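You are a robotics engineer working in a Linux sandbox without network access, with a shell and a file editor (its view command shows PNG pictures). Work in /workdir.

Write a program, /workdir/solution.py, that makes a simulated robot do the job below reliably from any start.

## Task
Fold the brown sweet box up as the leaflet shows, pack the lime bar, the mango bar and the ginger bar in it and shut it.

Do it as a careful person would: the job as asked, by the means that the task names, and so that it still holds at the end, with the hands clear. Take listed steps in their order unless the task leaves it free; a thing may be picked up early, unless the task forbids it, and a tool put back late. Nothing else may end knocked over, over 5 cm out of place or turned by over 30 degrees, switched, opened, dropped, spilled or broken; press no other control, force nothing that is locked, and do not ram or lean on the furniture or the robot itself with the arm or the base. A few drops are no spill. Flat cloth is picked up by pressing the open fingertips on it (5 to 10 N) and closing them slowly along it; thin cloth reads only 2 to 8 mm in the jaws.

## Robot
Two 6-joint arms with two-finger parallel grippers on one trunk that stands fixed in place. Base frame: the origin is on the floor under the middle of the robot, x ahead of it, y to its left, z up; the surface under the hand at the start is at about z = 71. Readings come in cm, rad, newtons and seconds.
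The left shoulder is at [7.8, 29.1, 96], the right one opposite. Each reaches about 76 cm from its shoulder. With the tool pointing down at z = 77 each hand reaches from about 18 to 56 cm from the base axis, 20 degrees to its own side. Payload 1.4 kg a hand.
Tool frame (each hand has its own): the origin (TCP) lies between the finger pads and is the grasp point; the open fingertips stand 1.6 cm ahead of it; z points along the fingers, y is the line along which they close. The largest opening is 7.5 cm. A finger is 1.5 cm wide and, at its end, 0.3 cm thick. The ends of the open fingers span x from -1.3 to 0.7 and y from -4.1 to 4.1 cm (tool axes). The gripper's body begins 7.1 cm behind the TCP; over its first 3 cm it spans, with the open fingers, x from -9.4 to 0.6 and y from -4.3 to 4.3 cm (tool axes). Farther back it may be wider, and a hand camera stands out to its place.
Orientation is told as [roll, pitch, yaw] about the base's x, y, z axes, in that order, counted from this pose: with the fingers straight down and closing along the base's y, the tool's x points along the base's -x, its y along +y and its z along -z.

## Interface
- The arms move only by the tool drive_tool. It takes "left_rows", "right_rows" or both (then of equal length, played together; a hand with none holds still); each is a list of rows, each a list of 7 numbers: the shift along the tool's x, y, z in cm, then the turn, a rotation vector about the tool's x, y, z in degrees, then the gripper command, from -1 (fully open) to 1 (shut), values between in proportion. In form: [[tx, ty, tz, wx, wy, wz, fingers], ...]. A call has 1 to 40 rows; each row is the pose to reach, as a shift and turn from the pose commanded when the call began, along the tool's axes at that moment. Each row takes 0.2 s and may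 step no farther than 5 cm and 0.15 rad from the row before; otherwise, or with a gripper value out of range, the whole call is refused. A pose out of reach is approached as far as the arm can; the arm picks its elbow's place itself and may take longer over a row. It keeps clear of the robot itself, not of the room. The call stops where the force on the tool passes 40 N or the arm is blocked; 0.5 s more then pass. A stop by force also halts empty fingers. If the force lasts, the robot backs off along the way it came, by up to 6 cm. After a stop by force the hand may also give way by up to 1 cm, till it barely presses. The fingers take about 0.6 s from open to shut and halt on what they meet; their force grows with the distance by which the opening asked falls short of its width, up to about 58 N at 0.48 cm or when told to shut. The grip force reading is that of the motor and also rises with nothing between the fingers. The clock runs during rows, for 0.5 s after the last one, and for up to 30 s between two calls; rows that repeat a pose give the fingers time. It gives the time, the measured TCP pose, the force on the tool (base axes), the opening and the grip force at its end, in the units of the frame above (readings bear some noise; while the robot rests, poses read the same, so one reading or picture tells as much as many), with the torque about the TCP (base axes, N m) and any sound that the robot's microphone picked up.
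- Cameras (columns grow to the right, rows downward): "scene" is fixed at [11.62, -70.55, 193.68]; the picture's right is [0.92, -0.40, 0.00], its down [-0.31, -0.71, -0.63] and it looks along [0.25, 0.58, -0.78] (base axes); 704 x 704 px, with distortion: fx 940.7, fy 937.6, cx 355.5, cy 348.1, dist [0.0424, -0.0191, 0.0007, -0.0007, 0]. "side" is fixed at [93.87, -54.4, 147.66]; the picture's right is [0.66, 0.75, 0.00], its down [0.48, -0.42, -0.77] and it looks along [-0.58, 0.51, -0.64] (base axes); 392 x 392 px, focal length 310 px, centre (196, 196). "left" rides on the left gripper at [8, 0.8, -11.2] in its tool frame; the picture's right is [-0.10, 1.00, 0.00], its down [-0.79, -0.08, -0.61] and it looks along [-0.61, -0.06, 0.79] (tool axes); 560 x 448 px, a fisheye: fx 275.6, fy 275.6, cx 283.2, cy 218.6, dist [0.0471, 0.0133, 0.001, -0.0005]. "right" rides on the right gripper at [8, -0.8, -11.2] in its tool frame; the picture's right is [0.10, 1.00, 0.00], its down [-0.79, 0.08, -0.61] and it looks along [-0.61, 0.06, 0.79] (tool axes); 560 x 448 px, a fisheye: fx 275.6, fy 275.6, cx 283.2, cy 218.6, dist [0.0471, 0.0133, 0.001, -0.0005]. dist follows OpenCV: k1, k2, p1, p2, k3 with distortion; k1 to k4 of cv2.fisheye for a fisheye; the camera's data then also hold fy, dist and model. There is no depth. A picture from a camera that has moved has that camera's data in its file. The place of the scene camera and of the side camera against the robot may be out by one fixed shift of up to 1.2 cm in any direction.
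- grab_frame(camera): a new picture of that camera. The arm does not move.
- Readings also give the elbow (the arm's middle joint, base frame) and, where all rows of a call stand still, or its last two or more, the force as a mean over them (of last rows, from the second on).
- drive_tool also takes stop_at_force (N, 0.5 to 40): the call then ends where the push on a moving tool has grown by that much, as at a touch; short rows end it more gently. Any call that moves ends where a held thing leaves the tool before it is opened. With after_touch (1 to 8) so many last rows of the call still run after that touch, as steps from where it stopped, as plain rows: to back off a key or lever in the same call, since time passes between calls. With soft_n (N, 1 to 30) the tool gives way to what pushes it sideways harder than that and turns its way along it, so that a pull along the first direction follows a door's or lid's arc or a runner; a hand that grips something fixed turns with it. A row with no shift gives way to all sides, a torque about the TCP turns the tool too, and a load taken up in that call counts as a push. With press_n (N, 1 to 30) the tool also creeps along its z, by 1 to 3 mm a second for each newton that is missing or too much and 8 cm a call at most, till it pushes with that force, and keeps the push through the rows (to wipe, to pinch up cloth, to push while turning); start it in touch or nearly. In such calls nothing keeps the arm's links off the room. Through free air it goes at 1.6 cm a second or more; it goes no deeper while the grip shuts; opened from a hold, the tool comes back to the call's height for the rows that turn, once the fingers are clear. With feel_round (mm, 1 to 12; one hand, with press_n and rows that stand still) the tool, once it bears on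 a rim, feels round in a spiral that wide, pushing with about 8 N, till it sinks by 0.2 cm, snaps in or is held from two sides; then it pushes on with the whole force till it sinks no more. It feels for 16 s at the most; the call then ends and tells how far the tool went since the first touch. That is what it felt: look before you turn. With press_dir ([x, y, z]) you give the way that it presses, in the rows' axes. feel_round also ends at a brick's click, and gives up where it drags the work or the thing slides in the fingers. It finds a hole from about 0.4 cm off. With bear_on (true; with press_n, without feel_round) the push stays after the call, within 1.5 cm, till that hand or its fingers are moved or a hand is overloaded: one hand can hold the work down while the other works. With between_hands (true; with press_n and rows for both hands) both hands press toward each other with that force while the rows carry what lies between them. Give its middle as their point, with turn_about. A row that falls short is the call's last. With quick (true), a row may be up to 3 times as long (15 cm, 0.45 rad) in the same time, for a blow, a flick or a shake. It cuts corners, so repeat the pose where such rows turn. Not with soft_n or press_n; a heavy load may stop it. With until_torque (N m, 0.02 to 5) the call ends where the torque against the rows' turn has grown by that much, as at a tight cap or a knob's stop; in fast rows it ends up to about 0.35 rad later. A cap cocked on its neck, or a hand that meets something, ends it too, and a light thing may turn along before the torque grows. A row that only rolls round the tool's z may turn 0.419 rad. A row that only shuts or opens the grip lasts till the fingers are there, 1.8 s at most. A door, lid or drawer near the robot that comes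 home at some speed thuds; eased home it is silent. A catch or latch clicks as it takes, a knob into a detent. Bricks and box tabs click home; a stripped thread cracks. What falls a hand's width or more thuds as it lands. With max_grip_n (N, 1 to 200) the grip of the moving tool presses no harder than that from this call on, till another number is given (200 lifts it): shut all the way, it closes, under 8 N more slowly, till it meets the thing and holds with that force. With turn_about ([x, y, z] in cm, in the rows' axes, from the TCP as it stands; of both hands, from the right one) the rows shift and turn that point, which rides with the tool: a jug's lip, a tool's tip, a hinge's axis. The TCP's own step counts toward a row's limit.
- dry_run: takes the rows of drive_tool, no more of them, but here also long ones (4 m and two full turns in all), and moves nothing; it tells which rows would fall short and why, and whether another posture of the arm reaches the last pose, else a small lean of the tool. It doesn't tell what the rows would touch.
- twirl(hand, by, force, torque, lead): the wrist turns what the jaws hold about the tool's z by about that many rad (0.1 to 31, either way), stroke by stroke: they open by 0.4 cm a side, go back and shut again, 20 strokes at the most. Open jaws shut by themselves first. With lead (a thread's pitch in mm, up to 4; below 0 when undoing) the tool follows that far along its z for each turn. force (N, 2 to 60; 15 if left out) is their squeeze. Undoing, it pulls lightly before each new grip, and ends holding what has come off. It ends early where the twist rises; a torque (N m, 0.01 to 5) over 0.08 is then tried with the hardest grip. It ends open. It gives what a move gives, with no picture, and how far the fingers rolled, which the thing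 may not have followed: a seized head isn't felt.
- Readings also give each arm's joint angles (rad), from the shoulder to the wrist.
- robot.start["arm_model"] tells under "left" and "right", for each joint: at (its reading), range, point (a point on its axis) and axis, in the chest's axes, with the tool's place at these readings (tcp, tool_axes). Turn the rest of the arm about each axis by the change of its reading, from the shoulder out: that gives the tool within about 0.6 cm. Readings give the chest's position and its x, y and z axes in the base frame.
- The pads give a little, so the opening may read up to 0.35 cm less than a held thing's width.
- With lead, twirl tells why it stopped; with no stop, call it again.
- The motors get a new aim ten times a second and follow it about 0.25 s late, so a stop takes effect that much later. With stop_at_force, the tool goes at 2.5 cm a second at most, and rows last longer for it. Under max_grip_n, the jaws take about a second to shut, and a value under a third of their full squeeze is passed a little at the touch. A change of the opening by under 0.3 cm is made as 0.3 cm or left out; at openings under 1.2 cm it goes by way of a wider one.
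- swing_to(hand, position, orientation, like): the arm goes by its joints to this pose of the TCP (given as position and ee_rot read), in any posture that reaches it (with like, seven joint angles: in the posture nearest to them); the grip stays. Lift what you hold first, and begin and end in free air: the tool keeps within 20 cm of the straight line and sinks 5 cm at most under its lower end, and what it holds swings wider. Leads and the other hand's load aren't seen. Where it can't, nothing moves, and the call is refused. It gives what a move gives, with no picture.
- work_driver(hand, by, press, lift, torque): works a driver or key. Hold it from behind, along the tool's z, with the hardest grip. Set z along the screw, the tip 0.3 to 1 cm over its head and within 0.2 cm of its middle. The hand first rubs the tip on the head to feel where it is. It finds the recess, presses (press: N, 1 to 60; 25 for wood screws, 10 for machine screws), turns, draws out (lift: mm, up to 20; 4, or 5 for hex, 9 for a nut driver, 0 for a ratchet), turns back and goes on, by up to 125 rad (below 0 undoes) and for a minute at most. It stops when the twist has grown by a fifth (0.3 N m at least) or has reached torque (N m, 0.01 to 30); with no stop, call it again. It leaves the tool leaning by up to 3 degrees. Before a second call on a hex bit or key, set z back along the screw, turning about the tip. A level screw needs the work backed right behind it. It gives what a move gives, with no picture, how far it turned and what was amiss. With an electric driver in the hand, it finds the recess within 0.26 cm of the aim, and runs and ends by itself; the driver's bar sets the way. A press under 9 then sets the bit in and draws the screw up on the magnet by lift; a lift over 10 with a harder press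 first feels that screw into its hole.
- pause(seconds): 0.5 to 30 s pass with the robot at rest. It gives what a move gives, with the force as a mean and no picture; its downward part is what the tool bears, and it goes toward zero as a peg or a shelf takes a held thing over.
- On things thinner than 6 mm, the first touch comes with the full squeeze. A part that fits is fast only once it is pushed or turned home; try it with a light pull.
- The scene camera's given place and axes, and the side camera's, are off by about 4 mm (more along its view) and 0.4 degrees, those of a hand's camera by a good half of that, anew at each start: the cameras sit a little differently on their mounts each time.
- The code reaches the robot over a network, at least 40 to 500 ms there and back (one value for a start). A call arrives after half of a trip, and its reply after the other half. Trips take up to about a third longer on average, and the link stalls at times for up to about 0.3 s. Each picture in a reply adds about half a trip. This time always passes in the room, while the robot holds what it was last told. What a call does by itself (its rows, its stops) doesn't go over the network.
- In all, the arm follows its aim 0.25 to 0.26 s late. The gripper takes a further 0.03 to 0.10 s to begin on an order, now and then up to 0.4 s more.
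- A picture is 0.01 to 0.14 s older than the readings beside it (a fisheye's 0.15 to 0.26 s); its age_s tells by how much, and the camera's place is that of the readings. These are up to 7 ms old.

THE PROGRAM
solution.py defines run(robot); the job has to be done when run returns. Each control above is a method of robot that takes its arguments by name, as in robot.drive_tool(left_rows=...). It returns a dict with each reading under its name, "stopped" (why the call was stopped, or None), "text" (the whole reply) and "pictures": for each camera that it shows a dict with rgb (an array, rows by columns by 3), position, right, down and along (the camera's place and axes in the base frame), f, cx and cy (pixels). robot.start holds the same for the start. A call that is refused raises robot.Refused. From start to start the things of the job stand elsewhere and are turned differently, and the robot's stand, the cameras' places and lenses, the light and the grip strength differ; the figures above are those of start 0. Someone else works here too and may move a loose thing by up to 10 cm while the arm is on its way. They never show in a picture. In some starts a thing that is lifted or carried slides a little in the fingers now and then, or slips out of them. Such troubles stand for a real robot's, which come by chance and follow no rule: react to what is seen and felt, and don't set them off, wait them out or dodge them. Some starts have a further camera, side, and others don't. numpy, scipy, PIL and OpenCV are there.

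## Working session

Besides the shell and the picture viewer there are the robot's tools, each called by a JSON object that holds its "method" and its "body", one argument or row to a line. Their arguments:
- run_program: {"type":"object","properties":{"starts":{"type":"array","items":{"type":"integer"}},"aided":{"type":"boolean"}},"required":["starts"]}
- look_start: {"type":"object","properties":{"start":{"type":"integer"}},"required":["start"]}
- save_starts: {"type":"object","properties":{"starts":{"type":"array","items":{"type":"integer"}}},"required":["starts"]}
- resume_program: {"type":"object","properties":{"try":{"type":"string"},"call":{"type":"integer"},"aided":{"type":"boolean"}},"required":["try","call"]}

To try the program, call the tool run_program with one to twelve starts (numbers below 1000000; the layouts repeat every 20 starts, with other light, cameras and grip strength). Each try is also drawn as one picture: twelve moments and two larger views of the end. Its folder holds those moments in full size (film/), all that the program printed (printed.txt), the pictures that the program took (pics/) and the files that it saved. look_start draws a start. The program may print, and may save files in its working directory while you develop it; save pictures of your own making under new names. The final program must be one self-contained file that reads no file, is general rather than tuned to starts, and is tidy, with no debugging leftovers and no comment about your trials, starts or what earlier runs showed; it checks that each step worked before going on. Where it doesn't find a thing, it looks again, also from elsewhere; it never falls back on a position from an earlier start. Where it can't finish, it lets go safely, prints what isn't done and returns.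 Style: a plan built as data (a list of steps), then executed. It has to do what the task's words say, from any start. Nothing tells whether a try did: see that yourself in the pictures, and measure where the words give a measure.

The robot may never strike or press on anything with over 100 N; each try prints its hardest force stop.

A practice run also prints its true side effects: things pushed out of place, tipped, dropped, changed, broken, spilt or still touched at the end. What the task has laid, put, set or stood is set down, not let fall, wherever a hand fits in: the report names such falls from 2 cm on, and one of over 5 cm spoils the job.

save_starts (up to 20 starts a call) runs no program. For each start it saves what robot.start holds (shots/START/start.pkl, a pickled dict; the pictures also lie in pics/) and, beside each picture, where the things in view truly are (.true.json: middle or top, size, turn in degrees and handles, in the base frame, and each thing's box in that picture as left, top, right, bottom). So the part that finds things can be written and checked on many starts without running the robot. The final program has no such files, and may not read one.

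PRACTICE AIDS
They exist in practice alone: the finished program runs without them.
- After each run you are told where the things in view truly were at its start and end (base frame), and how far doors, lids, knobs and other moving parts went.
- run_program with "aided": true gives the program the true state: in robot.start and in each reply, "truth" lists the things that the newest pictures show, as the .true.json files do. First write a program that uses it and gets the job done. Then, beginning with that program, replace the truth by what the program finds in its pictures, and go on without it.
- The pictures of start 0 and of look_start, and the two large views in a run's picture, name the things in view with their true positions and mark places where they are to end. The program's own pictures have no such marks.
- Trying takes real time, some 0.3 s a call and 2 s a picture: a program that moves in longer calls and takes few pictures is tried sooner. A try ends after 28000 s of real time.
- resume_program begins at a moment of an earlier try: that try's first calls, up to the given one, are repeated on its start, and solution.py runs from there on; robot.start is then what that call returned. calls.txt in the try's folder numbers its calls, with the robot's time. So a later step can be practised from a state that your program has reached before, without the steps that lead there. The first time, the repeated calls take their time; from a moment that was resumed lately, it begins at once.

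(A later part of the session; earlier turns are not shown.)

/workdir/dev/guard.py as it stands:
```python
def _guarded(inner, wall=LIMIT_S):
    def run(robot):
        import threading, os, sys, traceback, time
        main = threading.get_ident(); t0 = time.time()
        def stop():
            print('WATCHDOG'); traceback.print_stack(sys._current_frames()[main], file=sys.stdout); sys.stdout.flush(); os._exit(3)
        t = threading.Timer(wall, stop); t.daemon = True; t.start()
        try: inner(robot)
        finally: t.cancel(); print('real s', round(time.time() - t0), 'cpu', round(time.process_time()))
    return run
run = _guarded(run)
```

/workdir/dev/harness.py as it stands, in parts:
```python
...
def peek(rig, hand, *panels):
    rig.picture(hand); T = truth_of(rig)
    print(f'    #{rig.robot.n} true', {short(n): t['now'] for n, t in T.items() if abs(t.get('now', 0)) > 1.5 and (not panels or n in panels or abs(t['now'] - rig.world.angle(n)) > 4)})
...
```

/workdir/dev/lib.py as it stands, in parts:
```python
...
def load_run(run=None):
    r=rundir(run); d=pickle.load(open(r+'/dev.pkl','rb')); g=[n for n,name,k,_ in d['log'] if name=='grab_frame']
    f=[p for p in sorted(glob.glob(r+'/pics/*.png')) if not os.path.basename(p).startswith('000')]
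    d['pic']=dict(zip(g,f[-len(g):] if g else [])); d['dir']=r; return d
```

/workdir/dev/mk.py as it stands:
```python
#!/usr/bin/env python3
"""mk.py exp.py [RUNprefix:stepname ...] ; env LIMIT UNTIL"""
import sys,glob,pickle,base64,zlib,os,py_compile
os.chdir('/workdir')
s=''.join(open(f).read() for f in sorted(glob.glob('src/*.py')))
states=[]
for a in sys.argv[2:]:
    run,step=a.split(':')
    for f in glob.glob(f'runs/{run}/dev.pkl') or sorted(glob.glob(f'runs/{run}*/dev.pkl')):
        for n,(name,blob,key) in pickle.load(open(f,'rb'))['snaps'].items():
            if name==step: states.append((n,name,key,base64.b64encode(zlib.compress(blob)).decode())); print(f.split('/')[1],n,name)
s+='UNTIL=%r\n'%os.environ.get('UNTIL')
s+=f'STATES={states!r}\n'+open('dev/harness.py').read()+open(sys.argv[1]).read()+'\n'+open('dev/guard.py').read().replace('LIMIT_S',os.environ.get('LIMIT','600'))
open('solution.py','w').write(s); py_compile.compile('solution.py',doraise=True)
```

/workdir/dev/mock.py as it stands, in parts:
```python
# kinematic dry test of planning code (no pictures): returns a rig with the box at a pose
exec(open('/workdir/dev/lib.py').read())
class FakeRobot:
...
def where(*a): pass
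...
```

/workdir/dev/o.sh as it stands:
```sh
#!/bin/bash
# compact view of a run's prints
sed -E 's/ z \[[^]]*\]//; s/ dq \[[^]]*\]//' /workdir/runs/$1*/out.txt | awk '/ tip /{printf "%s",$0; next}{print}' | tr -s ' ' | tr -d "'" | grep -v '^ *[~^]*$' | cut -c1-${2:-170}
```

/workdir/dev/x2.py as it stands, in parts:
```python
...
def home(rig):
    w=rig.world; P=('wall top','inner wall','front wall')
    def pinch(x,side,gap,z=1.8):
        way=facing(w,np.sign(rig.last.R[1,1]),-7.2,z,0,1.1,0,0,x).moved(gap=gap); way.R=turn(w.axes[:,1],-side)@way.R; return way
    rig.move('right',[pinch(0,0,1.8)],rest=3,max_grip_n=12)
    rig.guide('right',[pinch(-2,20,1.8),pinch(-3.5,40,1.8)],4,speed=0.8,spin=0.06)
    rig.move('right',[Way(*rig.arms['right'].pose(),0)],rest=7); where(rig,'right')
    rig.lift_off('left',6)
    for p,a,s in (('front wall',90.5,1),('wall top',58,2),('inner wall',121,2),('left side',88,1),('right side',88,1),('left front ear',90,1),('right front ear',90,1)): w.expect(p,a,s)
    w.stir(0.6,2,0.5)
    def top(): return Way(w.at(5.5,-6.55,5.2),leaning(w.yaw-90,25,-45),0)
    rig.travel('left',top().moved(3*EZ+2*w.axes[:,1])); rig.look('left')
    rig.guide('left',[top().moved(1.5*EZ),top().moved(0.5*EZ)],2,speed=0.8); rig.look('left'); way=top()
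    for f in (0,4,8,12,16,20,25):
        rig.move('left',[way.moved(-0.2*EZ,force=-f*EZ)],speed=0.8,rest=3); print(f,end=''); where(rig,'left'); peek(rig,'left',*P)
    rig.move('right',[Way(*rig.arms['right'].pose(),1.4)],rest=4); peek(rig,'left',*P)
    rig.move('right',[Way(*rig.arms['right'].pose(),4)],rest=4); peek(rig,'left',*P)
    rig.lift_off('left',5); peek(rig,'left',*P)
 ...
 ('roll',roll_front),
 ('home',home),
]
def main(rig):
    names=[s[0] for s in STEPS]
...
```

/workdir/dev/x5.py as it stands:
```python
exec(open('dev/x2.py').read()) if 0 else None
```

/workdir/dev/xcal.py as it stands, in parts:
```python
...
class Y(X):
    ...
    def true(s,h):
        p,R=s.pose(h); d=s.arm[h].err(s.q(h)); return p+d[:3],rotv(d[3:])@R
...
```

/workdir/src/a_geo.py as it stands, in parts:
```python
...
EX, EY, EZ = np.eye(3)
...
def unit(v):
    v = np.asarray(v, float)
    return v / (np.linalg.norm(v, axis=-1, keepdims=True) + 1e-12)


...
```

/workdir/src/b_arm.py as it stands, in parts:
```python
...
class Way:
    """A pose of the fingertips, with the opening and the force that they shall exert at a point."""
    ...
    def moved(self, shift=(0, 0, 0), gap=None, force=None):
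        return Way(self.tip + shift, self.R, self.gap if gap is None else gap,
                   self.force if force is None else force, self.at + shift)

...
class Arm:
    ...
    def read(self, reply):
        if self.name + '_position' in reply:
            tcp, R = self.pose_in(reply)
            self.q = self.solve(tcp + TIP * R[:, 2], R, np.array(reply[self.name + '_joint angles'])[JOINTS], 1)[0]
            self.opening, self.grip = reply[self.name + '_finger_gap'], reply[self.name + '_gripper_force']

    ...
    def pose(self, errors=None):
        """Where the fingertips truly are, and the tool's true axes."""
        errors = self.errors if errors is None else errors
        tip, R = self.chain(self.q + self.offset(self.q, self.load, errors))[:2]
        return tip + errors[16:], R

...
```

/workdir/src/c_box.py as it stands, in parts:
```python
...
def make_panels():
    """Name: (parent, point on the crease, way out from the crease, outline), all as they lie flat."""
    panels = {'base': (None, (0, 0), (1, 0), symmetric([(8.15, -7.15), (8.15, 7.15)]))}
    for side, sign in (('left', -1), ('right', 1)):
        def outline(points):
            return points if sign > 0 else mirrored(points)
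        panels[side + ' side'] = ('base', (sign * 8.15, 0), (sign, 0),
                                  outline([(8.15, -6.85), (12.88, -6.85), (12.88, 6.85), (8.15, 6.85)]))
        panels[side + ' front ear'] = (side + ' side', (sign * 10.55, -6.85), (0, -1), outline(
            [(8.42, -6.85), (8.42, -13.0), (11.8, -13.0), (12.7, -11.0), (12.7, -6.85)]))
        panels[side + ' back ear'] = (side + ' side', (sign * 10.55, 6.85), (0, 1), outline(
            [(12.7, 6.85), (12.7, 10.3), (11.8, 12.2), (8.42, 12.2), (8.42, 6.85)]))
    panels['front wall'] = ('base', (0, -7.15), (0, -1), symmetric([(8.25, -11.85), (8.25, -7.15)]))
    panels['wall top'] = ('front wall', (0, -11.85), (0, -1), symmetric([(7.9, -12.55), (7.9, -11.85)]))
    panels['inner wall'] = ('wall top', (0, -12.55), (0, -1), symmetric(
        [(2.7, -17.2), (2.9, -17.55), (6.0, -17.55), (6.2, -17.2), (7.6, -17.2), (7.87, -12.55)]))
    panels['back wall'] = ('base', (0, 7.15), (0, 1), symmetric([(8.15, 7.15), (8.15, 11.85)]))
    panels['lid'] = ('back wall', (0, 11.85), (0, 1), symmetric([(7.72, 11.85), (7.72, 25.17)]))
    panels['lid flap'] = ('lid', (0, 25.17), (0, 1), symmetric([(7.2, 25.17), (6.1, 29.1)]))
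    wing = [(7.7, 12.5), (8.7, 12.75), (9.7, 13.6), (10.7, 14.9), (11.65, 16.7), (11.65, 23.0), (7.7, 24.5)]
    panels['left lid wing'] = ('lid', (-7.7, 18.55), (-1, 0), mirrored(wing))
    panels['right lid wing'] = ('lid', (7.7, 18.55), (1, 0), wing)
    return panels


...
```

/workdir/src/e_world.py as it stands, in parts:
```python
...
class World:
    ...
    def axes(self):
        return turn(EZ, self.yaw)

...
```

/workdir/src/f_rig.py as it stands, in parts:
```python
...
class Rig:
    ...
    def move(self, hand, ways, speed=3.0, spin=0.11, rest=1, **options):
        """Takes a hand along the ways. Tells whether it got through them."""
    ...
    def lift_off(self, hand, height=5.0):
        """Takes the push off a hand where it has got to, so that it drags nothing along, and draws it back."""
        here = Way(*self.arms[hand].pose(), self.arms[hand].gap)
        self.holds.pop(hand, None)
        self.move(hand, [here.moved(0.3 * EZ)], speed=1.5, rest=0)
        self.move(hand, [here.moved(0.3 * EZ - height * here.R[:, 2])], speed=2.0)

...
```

View /workdir/v/a.png

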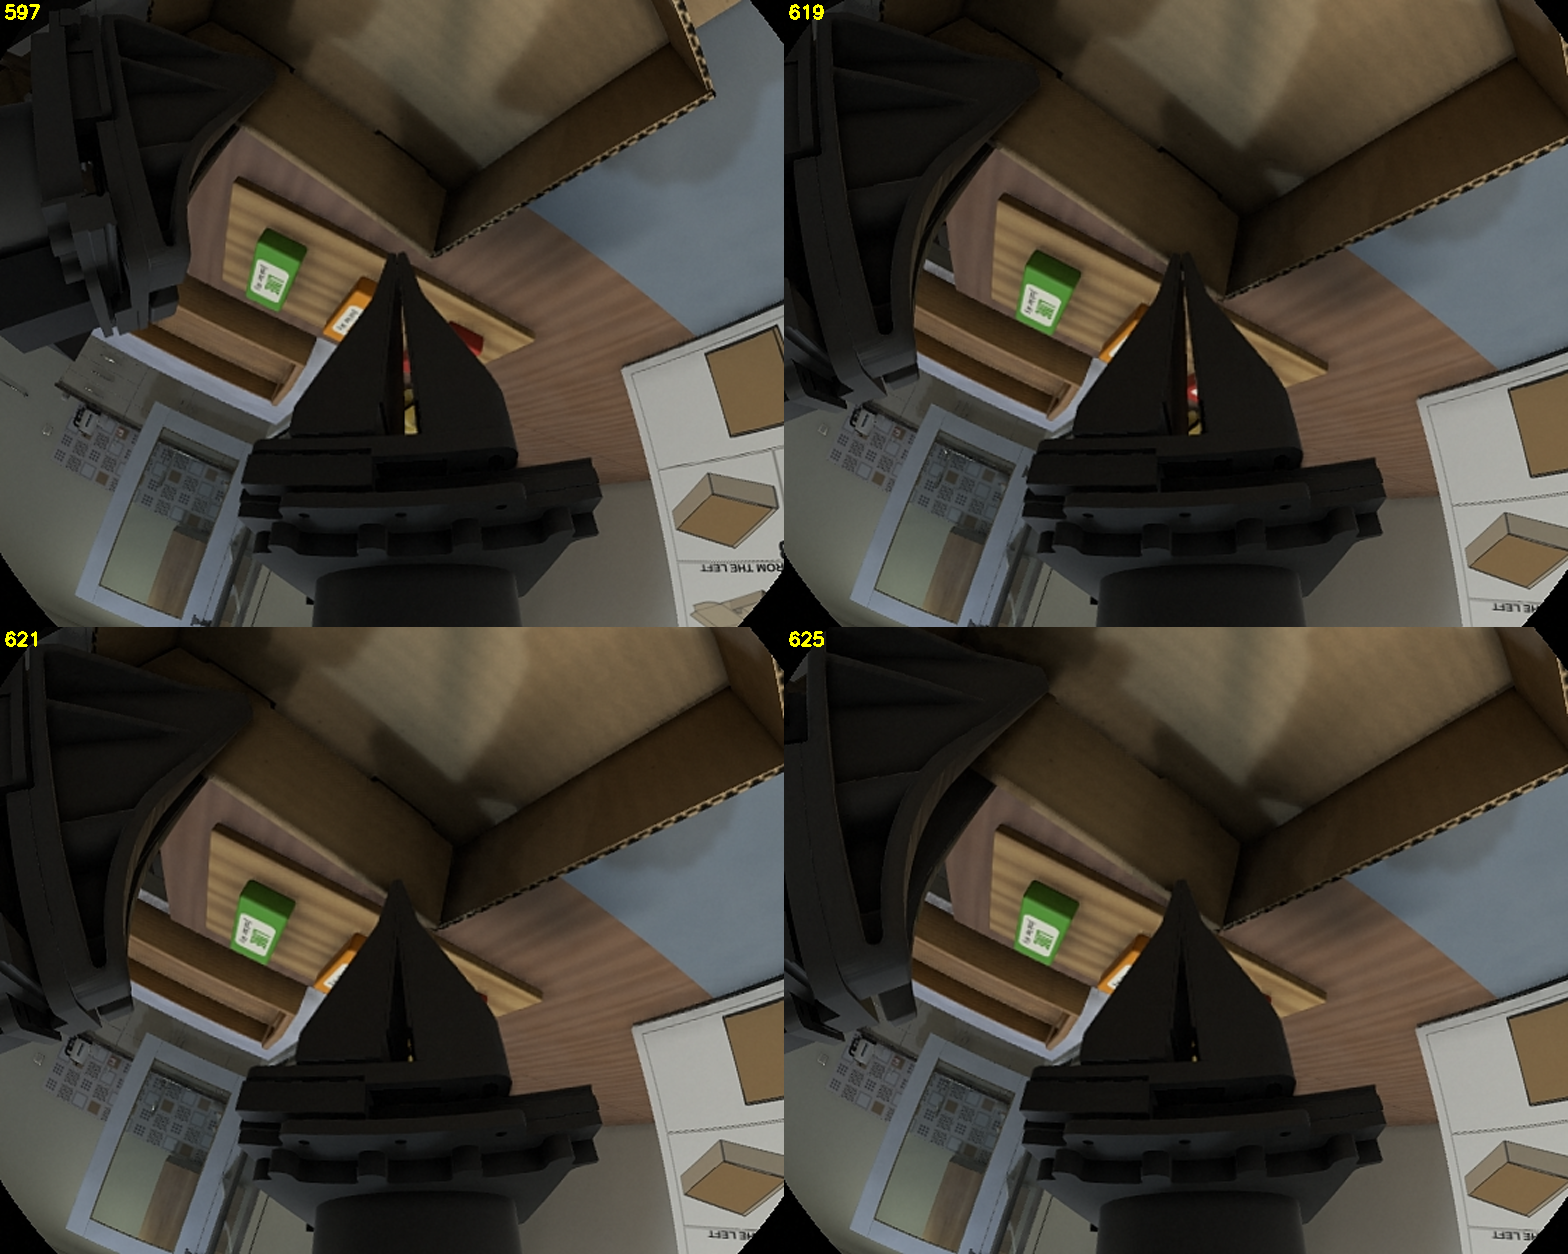

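```bash
cd /workdir && python3 - <<'E'
s=open('dev/x2.py').read()
s=s.replace("rig.move('right',[pinch(0,0,1.8)],rest=3,max_grip_n=12)","rig.move('right',[pinch(0,0,1.8)],rest=3,max_grip_n=6)")
i=s.index("    for f in (0,4,8"); j=s.index('P=(40.5')
s=s[:i]+'''    rig.last=way
def home2(rig):
    way=rig.last; P=('wall top','inner wall','front wall'); a=rig.arms['right']
    for f in (0,8,14,20,25,30):
        rig.move('left',[way.moved(-0.2*EZ,force=-f*EZ)],speed=0.8,rest=3); print(f,a.opening,a.grip,end=''); where(rig,'left'); peek(rig,'left',*P)
    for g in (3,15,40):
        rig.move('right',[Way(*a.pose(),0)],rest=6,max_grip_n=g); print(a.opening,a.grip,end=''); peek(rig,'left',*P)
    rig.move('right',[Way(*rig.arms['right'].pose(),4)],rest=4); peek(rig,'left',*P)
    rig.lift_off('left',5); peek(rig,'left',*P)
'''+s[j:]
s=s.replace(" ('home',home),\n"," ('home',home),\n ('home2',home2),\n")
open('dev/x2.py','w').write(s)
E
dev/mk.py dev/x2.py 055:home
```

```text
055_start1 580 home
```

{"method": "resume_program", "body": {
  "try": "055_start1",
  "call": 580,
  "aided": true
}}

```text
start 1: the program ran to its end; ended at 1011 s after 51 calls; force stops 1, the hardest at 40 N; side effects: sweets front is still touched; sweets inner is still touched; picture: runs/058_start1/film.png
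truly, at the start (base frame, cm): brown sweet box middle [48.5, 18.4, 73.1], turned -6.0 degrees; lime bar middle [40.9, -11.4, 74.7], turned -91.0 degrees; brown sweet box inside top [48.5, 18.5, 73.3], turned -6.0 degrees; mango bar middle [48.9, -11.4, 74.7], turned -91.0 degrees; ginger bar middle [56.9, -11.5, 74.7], turned -91.0 degrees; brown sweet box left side middle [38.0, 19.6, 73.1], turned to -0.0 degrees (shut 90.0, open 0.0); brown sweet box left front ear middle [36.9, 9.9, 73.1], turned to -0.0 degrees (shut 90.0, open 0.0); brown sweet box left back ear middle [39.1, 29.0, 73.1], turned to 0.0 degrees (shut 90.0, open 0.0); sweets board middle [48.9, -11.4, 73.4], turned -91.0 degrees; brown sweet box front wall middle [47.4, 8.9, 73.1], turned to -0.0 degrees (shut 90.0, open 0.0); brown sweet box wall top middle [47.1, 6.2, 73.1], turned to -0.0 degrees (shut 90.0, open 0.0); brown sweet box back wall middle [49.5, 27.8, 73.1], turned to -0.0 degrees (shut 90.0, open 0.0); brown sweet box inner wall middle [46.8, 3.6, 73.1], turned to 0.0 degrees (shut 90.0, open 0.0); brown sweet box left lid wing middle [41.2, 38.2, 73.1], turned to 0.0 degrees (shut 90.0, open 0.0); brown sweet box right side middle [58.9, 17.2, 73.1], turned to -0.0 degrees (shut 90.0, open 0.0); brown sweet box lid middle [50.6, 36.8, 73.1], turned to 0.0 degrees (shut 90.0, open 0.0)
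truly, at the end (base frame, cm): brown sweet box middle [47.8, 15.0, 75.1], turned -46.0 degrees; lime bar middle [40.9, -11.4, 74.7], turned -91.0 degrees; brown sweet box inside top [47.9, 15.2, 75.2], turned -46.0 degrees; mango bar middle [48.9, -11.4, 74.7], turned -91.0 degrees; ginger bar middle [56.9, -11.5, 74.7], turned -91.0 degrees; brown sweet box left front ear middle [39.1, 14.1, 77.2], turned to 89.5 degrees (shut 90.0, open 0.0); brown sweet box inner wall middle [43.5, 10.9, 77.9], turned to 112.0 degrees (shut 90.0, open 0.0); brown sweet box front wall middle [42.5, 10.0, 77.1], turned to 88.8 degrees (shut 90.0, open 0.0); brown sweet box wall top middle [42.6, 10.0, 79.7], turned to 44.2 degrees (shut 90.0, open 0.0); brown sweet box right side middle [53.4, 9.0, 77.4], turned to 87.8 degrees (shut 90.0, open 0.0); brown sweet box left side middle [42.0, 20.9, 77.5], turned to 87.8 degrees (shut 90.0, open 0.0); brown sweet box right back ear middle [56.8, 15.9, 77.8], turned to 80.5 degrees (shut 90.0, open 0.0); brown sweet box left back ear middle [48.9, 23.9, 77.9], turned to 83.7 degrees (shut 90.0, open 0.0); brown sweet box back wall middle [54.6, 21.6, 75.3], turned to -6.4 degrees (shut 90.0, open 0.0); sweets board middle [48.9, -11.4, 73.4], turned -91.0 degrees; brown sweet box lid middle [61.1, 27.8, 74.3], turned to -3.4 degrees (shut 90.0, open 0.0)
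truly, parts that move: brown sweet box left side turns from 90 (shut) to 0 (open) degrees: -0 at the start, -0 to 88.2 on the way, 87.8 at the end; brown sweet box left front ear turns from 90 (shut) to 0 (open) degrees: -0 at the start, -0 to 90 on the way, 89.5 at the end; brown sweet box left back ear turns from 90 (shut) to 0 (open) degrees: 0 at the start, 0 to 83.9 on the way, 83.7 at the end; brown sweet box front wall turns from 90 (shut) to 0 (open) degrees: -0 at the start, -0 to 90.6 on the way, 88.8 at the end; brown sweet box wall top turns from 90 (shut) to 0 (open) degrees: -0 at the start, -0 to 61 on the way, 44.2 at the end; brown sweet box back wall turns from 90 (shut) to 0 (open) degrees: -0 at the start, -6.4 to 0.2 on the way, -6.4 at the end; brown sweet box inner wall turns from 90 (shut) to 0 (open) degrees: 0 at the start, 0 to 123.7 on the way, 112 at the end; brown sweet box left lid wing turns from 90 (shut) to 0 (open) degrees: 0 at the start, 0 to 0 on the way, 0 at the end
real s 133 cpu 2
```

```bash
cd /workdir && dev/o.sh 058 200
```

```text
resumed home 580 mismatch 0.03
== home @581 t=953.7
 force [-1.79 -1.14 -0.8 ] miss [ 0.12 -0.31 -0.27] #587 true {iw: 122.3, fw: 90.0, wt: 40.9, rs: 87.8, ls: 87.8}
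 force [-1.31 -2.71 0.5 ] miss [ 0.12 -0.1 0.04] #592 true {iw: 123.7, fw: 90.4, wt: 43.7, ls: 88.0, rs: 88.0}
 r tip [-3.57 -6.65 1.83] gap 1.2 #599 l 0.71/73 box 40.3 11.5 -11 err(-1.6 -0.1 -0.2 0 t0) ls 88/88 lfe 90/90 lbe 83/84 rs 87/88 rfe 90/90 rbe 80/81 fw 89/90 wt 57/54 iw 121~2/121
 force [ 0.23 -0.2 -0.35] miss [ 0.13 -0.07 -0.06] #601 true {iw: 121.2, fw: 90.5, wt: 54.0, ls: 88.1, rs: 88.1}
 force [ 0.38 -0.24 -0.35] miss [ 0.12 -0.03 0.04] #603 true {iw: 121.2, fw: 90.5, wt: 54.0, rs: 88.1, ls: 88.1}
 #605 l 0.77/42 box 40.2 11.5 -11 err(-1.5 -0.1 -0.2 0 t0)
== home2 @606 t=986.0
0 0.88 8.8 l tip [ 5.4 -6.46 5.12] gap 0.06 #608 true {iw: 120.2, fw: 90.6, wt: 59.0}
8 0.88 9.3 l tip [ 5.39 -6.39 4.94] gap 0.08 #610 true {iw: 119.7, fw: 90.5, wt: 59.7}
14 0.88 9.8 l tip [ 5.32 -6.45 4.85] gap 0.08 #612 true {iw: 119.3, fw: 90.5, wt: 60.2}
 #613 stopped in row 7 (left hand): the force on the tool passed its limit at 40 N (the readings are from after the stop); the commanded pose is now the measured one
 #614 right hand out of reach, approached as far as the arm can=row 9 (row 9: the arm would meet the other arm; short by 0.8 cm and 0.052 rad)
20 1.55 9.9 l tip [ 4.62 -3.31 0.47] gap 0.0 #615 true {fw: 90.1, iw: 119.5, wt: 52.2}
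 #616 left hand out of reach, approached as far as the arm can=row 2 (row 2: the arm would meet the other arm; short by 0.8 cm and 0.017 rad)
25 1.55 10.0 l tip [ 4.7 -3.3 0.46] gap 0.0 #617 true {fw: 90.1, iw: 119.5, wt: 52.1}
 #618 left hand out of reach, approached as far as the arm can=row 2 (row 2: the arm would meet the other arm; short by 0.7 cm and 0.017 rad)
30 1.57 9.9 l tip [ 4.71 -3.3 0.46] gap 0.0 #619 true {fw: 90.1, iw: 119.6, wt: 52.0}
1.68 7.9 #621 true {fw: 90.0, iw: 119.4, wt: 50.6}
 #622 right hand out of reach, approached as far as the arm can=row 1 (row 1: the arm would meet the other arm; short by 0.4 cm and 0.017 rad)
1.64 15.4 #623 true {fw: 90.1, iw: 119.7, wt: 50.8}
1.53 33.9 #625 true {fw: 90.1, iw: 120.0, wt: 51.5}
 #627 true {iw: 115.6, fw: 89.5, wt: 47.3}
 #630 true {iw: 112.0, fw: 88.8, wt: 44.3, bw: -6.4}
== end @631 t=1010.7
```

```bash
cd /workdir && python3 - <<'E'
exec(open('/workdir/dev/lib.py').read())
import json
S=[]
for f in glob.glob('shots/*/pics/*.true.json'):
    t=json.load(open(f)); S.append(t if isinstance(t,list) else t['things'])
for r in ('047','048','049','050','051','052','053','054','055','056','057','058'):
    for l in load_run(r)['log']:
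        if l[3].get('truth') and l[1]=='grab_frame': S.append(l[3]['truth'])
from collections import defaultdict
D=defaultdict(list)
for t in S:
    T={a['name'].replace('brown sweet box','').strip():a for a in t}
    def d(a,ka,b,kb):
        if a in T and b in T and ka in T[a] and kb in T[b]:
            p,q=np.array(T[a][ka]).reshape(-1),np.array(T[b][kb]).reshape(-1); v=p-q
            ax=unit(T[b].get('axis',T[a].get('axis'))); v=v-ax*(v@ax); D[a+'.'+ka+' - '+b+'.'+kb].append(np.linalg.norm(v))
    d('wall top','pivot','front wall','pivot'); d('inner wall','pivot','wall top','pivot'); d('inner wall','centre','inner wall','pivot'); d('inner wall','handles','inner wall','pivot')
    d('front wall','centre','front wall','pivot'); d('wall top','centre','wall top','pivot'); d('front wall','pivot','back wall','pivot'); d('lid','pivot','back wall','pivot'); d('lid flap','pivot','lid','pivot')
    for p in ('left side','lid flap','left lid wing','left front ear','left back ear','lid'): d(p,'centre',p,'pivot'); d(p,'handles',p,'pivot')
    d('left lid wing','pivot','right lid wing','pivot'); d('left side','pivot','right side','pivot')
for k,v in D.items(): print(k,len(v),round(np.mean(v),3),round(np.std(v)/len(set(np.round(v,4)))**.5,3))
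E
```

```text
wall top.pivot - front wall.pivot 277 4.716 0.004
inner wall.pivot - wall top.pivot 269 0.683 0.005
inner wall.centre - inner wall.pivot 269 2.325 0.004
inner wall.handles - inner wall.pivot 269 3.826 0.004
front wall.centre - front wall.pivot 277 2.385 0.005
wall top.centre - wall top.pivot 277 0.363 0.005
front wall.pivot - back wall.pivot 277 14.325 0.005
left side.centre - left side.pivot 277 2.391 0.006
left lid wing.centre - left lid wing.pivot 80 1.776 0.009
left lid wing.handles - left lid wing.pivot 80 3.096 0.006
left front ear.centre - left front ear.pivot 277 2.926 0.005
left front ear.handles - left front ear.pivot 277 5.21 0.004
left back ear.centre - left back ear.pivot 277 2.649 0.004
left back ear.handles - left back ear.pivot 277 4.642 0.004
left side.pivot - right side.pivot 253 16.303 0.005
lid.pivot - back wall.pivot 222 4.698 0.006
lid.centre - lid.pivot 222 6.68 0.006
lid flap.pivot - lid.pivot 4 13.333 0.0
lid flap.centre - lid flap.pivot 4 1.931 0.0
lid flap.handles - lid flap.pivot 4 3.101 0.0
```

```bash
cd /workdir && python3 - <<'E'
s=open('dev/x2.py').read()
i=s.index("def home2"); j=s.index('P=(40.5')
s=s[:i]+'''def home2(rig):
    w=rig.world; way=rig.last.moved(-0.3*w.axes[:,1]); P=('wall top','inner wall','front wall'); a=rig.arms['right']
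    here=Way(*a.pose(),0)
    def jaws(g,**k): rig.move('right',[here.moved((g-0.9)/2*w.axes[:,1],gap=g)],rest=4,**k); print('jaws',g,a.opening,a.grip,end=''); peek(rig,'left',*P)
    rig.move('left',[way.moved(-0.1*EZ,force=-3*EZ)],speed=0.8,rest=3)
    jaws(1.5); jaws(2.2)
    for f in (3,7,11,15,19,23):
        rig.move('left',[way.moved(-0.2*EZ,force=-f*EZ)],speed=0.8,rest=3); print(f,a.opening,a.grip,end=''); where(rig,'left'); peek(rig,'left',*P)
    jaws(1.8,max_grip_n=30); jaws(1.4); jaws(1.05); jaws(0.5); jaws(4)
    rig.lift_off('left',5); peek(rig,'left',*P)
'''+s[j:]
open('dev/x2.py','w').write(s)
E
dev/mk.py dev/x2.py 058:home2
```

```text
058_start1 606 home2
```

{"method": "resume_program", "body": {
  "try": "058_start1",
  "call": 606,
  "aided": true
}}

```text
start 1: the program ran to its end; ended at 1019 s after 32 calls; force stops 0; side effects: sweets front is still touched; picture: runs/059_start1/film.png
truly, at the start (base frame, cm): brown sweet box middle [48.5, 18.4, 73.1], turned -6.0 degrees; lime bar middle [40.9, -11.4, 74.7], turned -91.0 degrees; brown sweet box inside top [48.5, 18.5, 73.3], turned -6.0 degrees; mango bar middle [48.9, -11.4, 74.7], turned -91.0 degrees; ginger bar middle [56.9, -11.5, 74.7], turned -91.0 degrees; brown sweet box left side middle [38.0, 19.6, 73.1], turned to -0.0 degrees (shut 90.0, open 0.0); brown sweet box left front ear middle [36.9, 9.9, 73.1], turned to -0.0 degrees (shut 90.0, open 0.0); brown sweet box left back ear middle [39.1, 29.0, 73.1], turned to 0.0 degrees (shut 90.0, open 0.0); sweets board middle [48.9, -11.4, 73.4], turned -91.0 degrees; brown sweet box front wall middle [47.4, 8.9, 73.1], turned to -0.0 degrees (shut 90.0, open 0.0); brown sweet box wall top middle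 [47.1, 6.2, 73.1], turned to -0.0 degrees (shut 90.0, open 0.0); brown sweet box back wall middle [49.5, 27.8, 73.1], turned to -0.0 degrees (shut 90.0, open 0.0); brown sweet box inner wall middle [46.8, 3.6, 73.1], turned to 0.0 degrees (shut 90.0, open 0.0); brown sweet box left lid wing middle [41.2, 38.2, 73.1], turned to 0.0 degrees (shut 90.0, open 0.0); brown sweet box right side middle [58.9, 17.2, 73.1], turned to -0.0 degrees (shut 90.0, open 0.0); brown sweet box lid middle [50.6, 36.8, 73.1], turned to 0.0 degrees (shut 90.0, open 0.0)
truly, at the end (base frame, cm): brown sweet box middle [41.8, 11.7, 73.2], turned -11.0 degrees; lime bar middle [40.9, -11.4, 74.7], turned -91.0 degrees; brown sweet box inside top [41.8, 11.8, 73.3], turned -11.0 degrees; mango bar middle [48.9, -11.4, 74.7], turned -91.0 degrees; ginger bar middle [56.9, -11.5, 74.7], turned -91.0 degrees; brown sweet box left front ear middle [35.3, 6.0, 75.6], turned to 89.6 degrees (shut 90.0, open 0.0); brown sweet box inner wall middle [40.5, 5.3, 75.7], turned to 100.9 degrees (shut 90.0, open 0.0); brown sweet box front wall middle [40.4, 4.6, 75.5], turned to 89.5 degrees (shut 90.0, open 0.0); brown sweet box wall top middle [40.4, 4.9, 77.9], turned to 78.1 degrees (shut 90.0, open 0.0); brown sweet box left side middle [33.7, 13.3, 75.5], turned to 88.9 degrees (shut 90.0, open 0.0); brown sweet box right front ear middle [45.6, 3.9, 75.6], turned to 89.6 degrees (shut 90.0, open 0.0); brown sweet box left back ear middle [37.7, 19.7, 75.5], turned to 83.7 degrees (shut 90.0, open 0.0); brown sweet box right side middle [49.8, 10.0, 75.5], turned to 88.9 degrees (shut 90.0, open 0.0); brown sweet box back wall middle [43.6, 21.0, 73.1], turned to -0.0 degrees (shut 90.0, open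 0.0); brown sweet box right back ear middle [48.7, 17.7, 75.5], turned to 80.5 degrees (shut 90.0, open 0.0); sweets board middle [48.9, -11.4, 73.4], turned -91.0 degrees
truly, parts that move: brown sweet box left side turns from 90 (shut) to 0 (open) degrees: -0 at the start, -0 to 88.9 on the way, 88.9 at the end; brown sweet box left front ear turns from 90 (shut) to 0 (open) degrees: -0 at the start, -0 to 90 on the way, 89.6 at the end; brown sweet box left back ear turns from 90 (shut) to 0 (open) degrees: 0 at the start, 0 to 83.9 on the way, 83.7 at the end; brown sweet box front wall turns from 90 (shut) to 0 (open) degrees: -0 at the start, -0 to 90.6 on the way, 89.5 at the end; brown sweet box wall top turns from 90 (shut) to 0 (open) degrees: -0 at the start, -0 to 82.5 on the way, 78.1 at the end; brown sweet box back wall turns from 90 (shut) to 0 (open) degrees: -0 at the start, -0.1 to 0.2 on the way, -0 at the end; brown sweet box inner wall turns from 90 (shut) to 0 (open) degrees: 0 at the start, 0 to 123.7 on the way, 100.9 at the end; brown sweet box left lid wing turns from 90 (shut) to 0 (open) degrees: 0 at the start, 0 to 0 on the way, 0 at the end
real s 67 cpu 1
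```

```bash
cd /workdir && dev/o.sh 059 200
```

```text
resumed home2 606 mismatch 0.02
== home2 @607 t=987.1
jaws 1.5 1.51 1.3 #610 true {iw: 116.6, fw: 89.9, wt: 54.5}
jaws 2.2 2.23 0.8 #612 true {iw: 109.1, fw: 89.1, wt: 52.5}
3 2.23 1.4 l tip [ 5.38 -6.67 5.09] gap 0.06 #614 true {iw: 109.1, fw: 89.1, wt: 52.5}
7 2.23 0.8 l tip [ 5.35 -6.59 5.03] gap 0.06 #616 true {iw: 109.2, fw: 89.1, wt: 52.5}
11 2.23 0.0 l tip [ 5.33 -6.64 4.94] gap 0.06 #618 true {iw: 108.9, fw: 89.2, wt: 52.9}
15 2.23 0.8 l tip [ 5.32 -6.62 4.87] gap 0.08 #620 true {iw: 105.5, fw: 89.0, wt: 56.8}
19 2.23 0.8 l tip [ 5.27 -6.6 4.78] gap 0.08 #622 true {iw: 99.5, fw: 88.8, wt: 63.2}
23 2.21 0.0 l tip [ 5.17 -6.47 4.39] gap 0.0 #624 true {iw: 83.4, fw: 88.6, wt: 82.5}
 #625 stopped in row 5 (right hand): the held thing left the tool; the commanded pose is now the measured one heard=click, click
jaws 1.8 1.83 0.1 #626 true {iw: 98.7, fw: 89.5, wt: 80.3}
jaws 1.4 1.43 0.0 #628 true {iw: 98.7, fw: 89.5, wt: 80.3}
jaws 1.05 1.05 1.6 #630 true {fw: 89.5, iw: 98.9, wt: 80.3}
jaws 0.5 0.86 38.1 #632 true {iw: 100.6, fw: 90.0, wt: 79.9}
jaws 4 3.97 0.1 #634 true {iw: 100.9, fw: 89.6, wt: 78.1}
 #637 true {iw: 100.9, fw: 89.5, wt: 78.1}
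== end @638 t=1018.8
```

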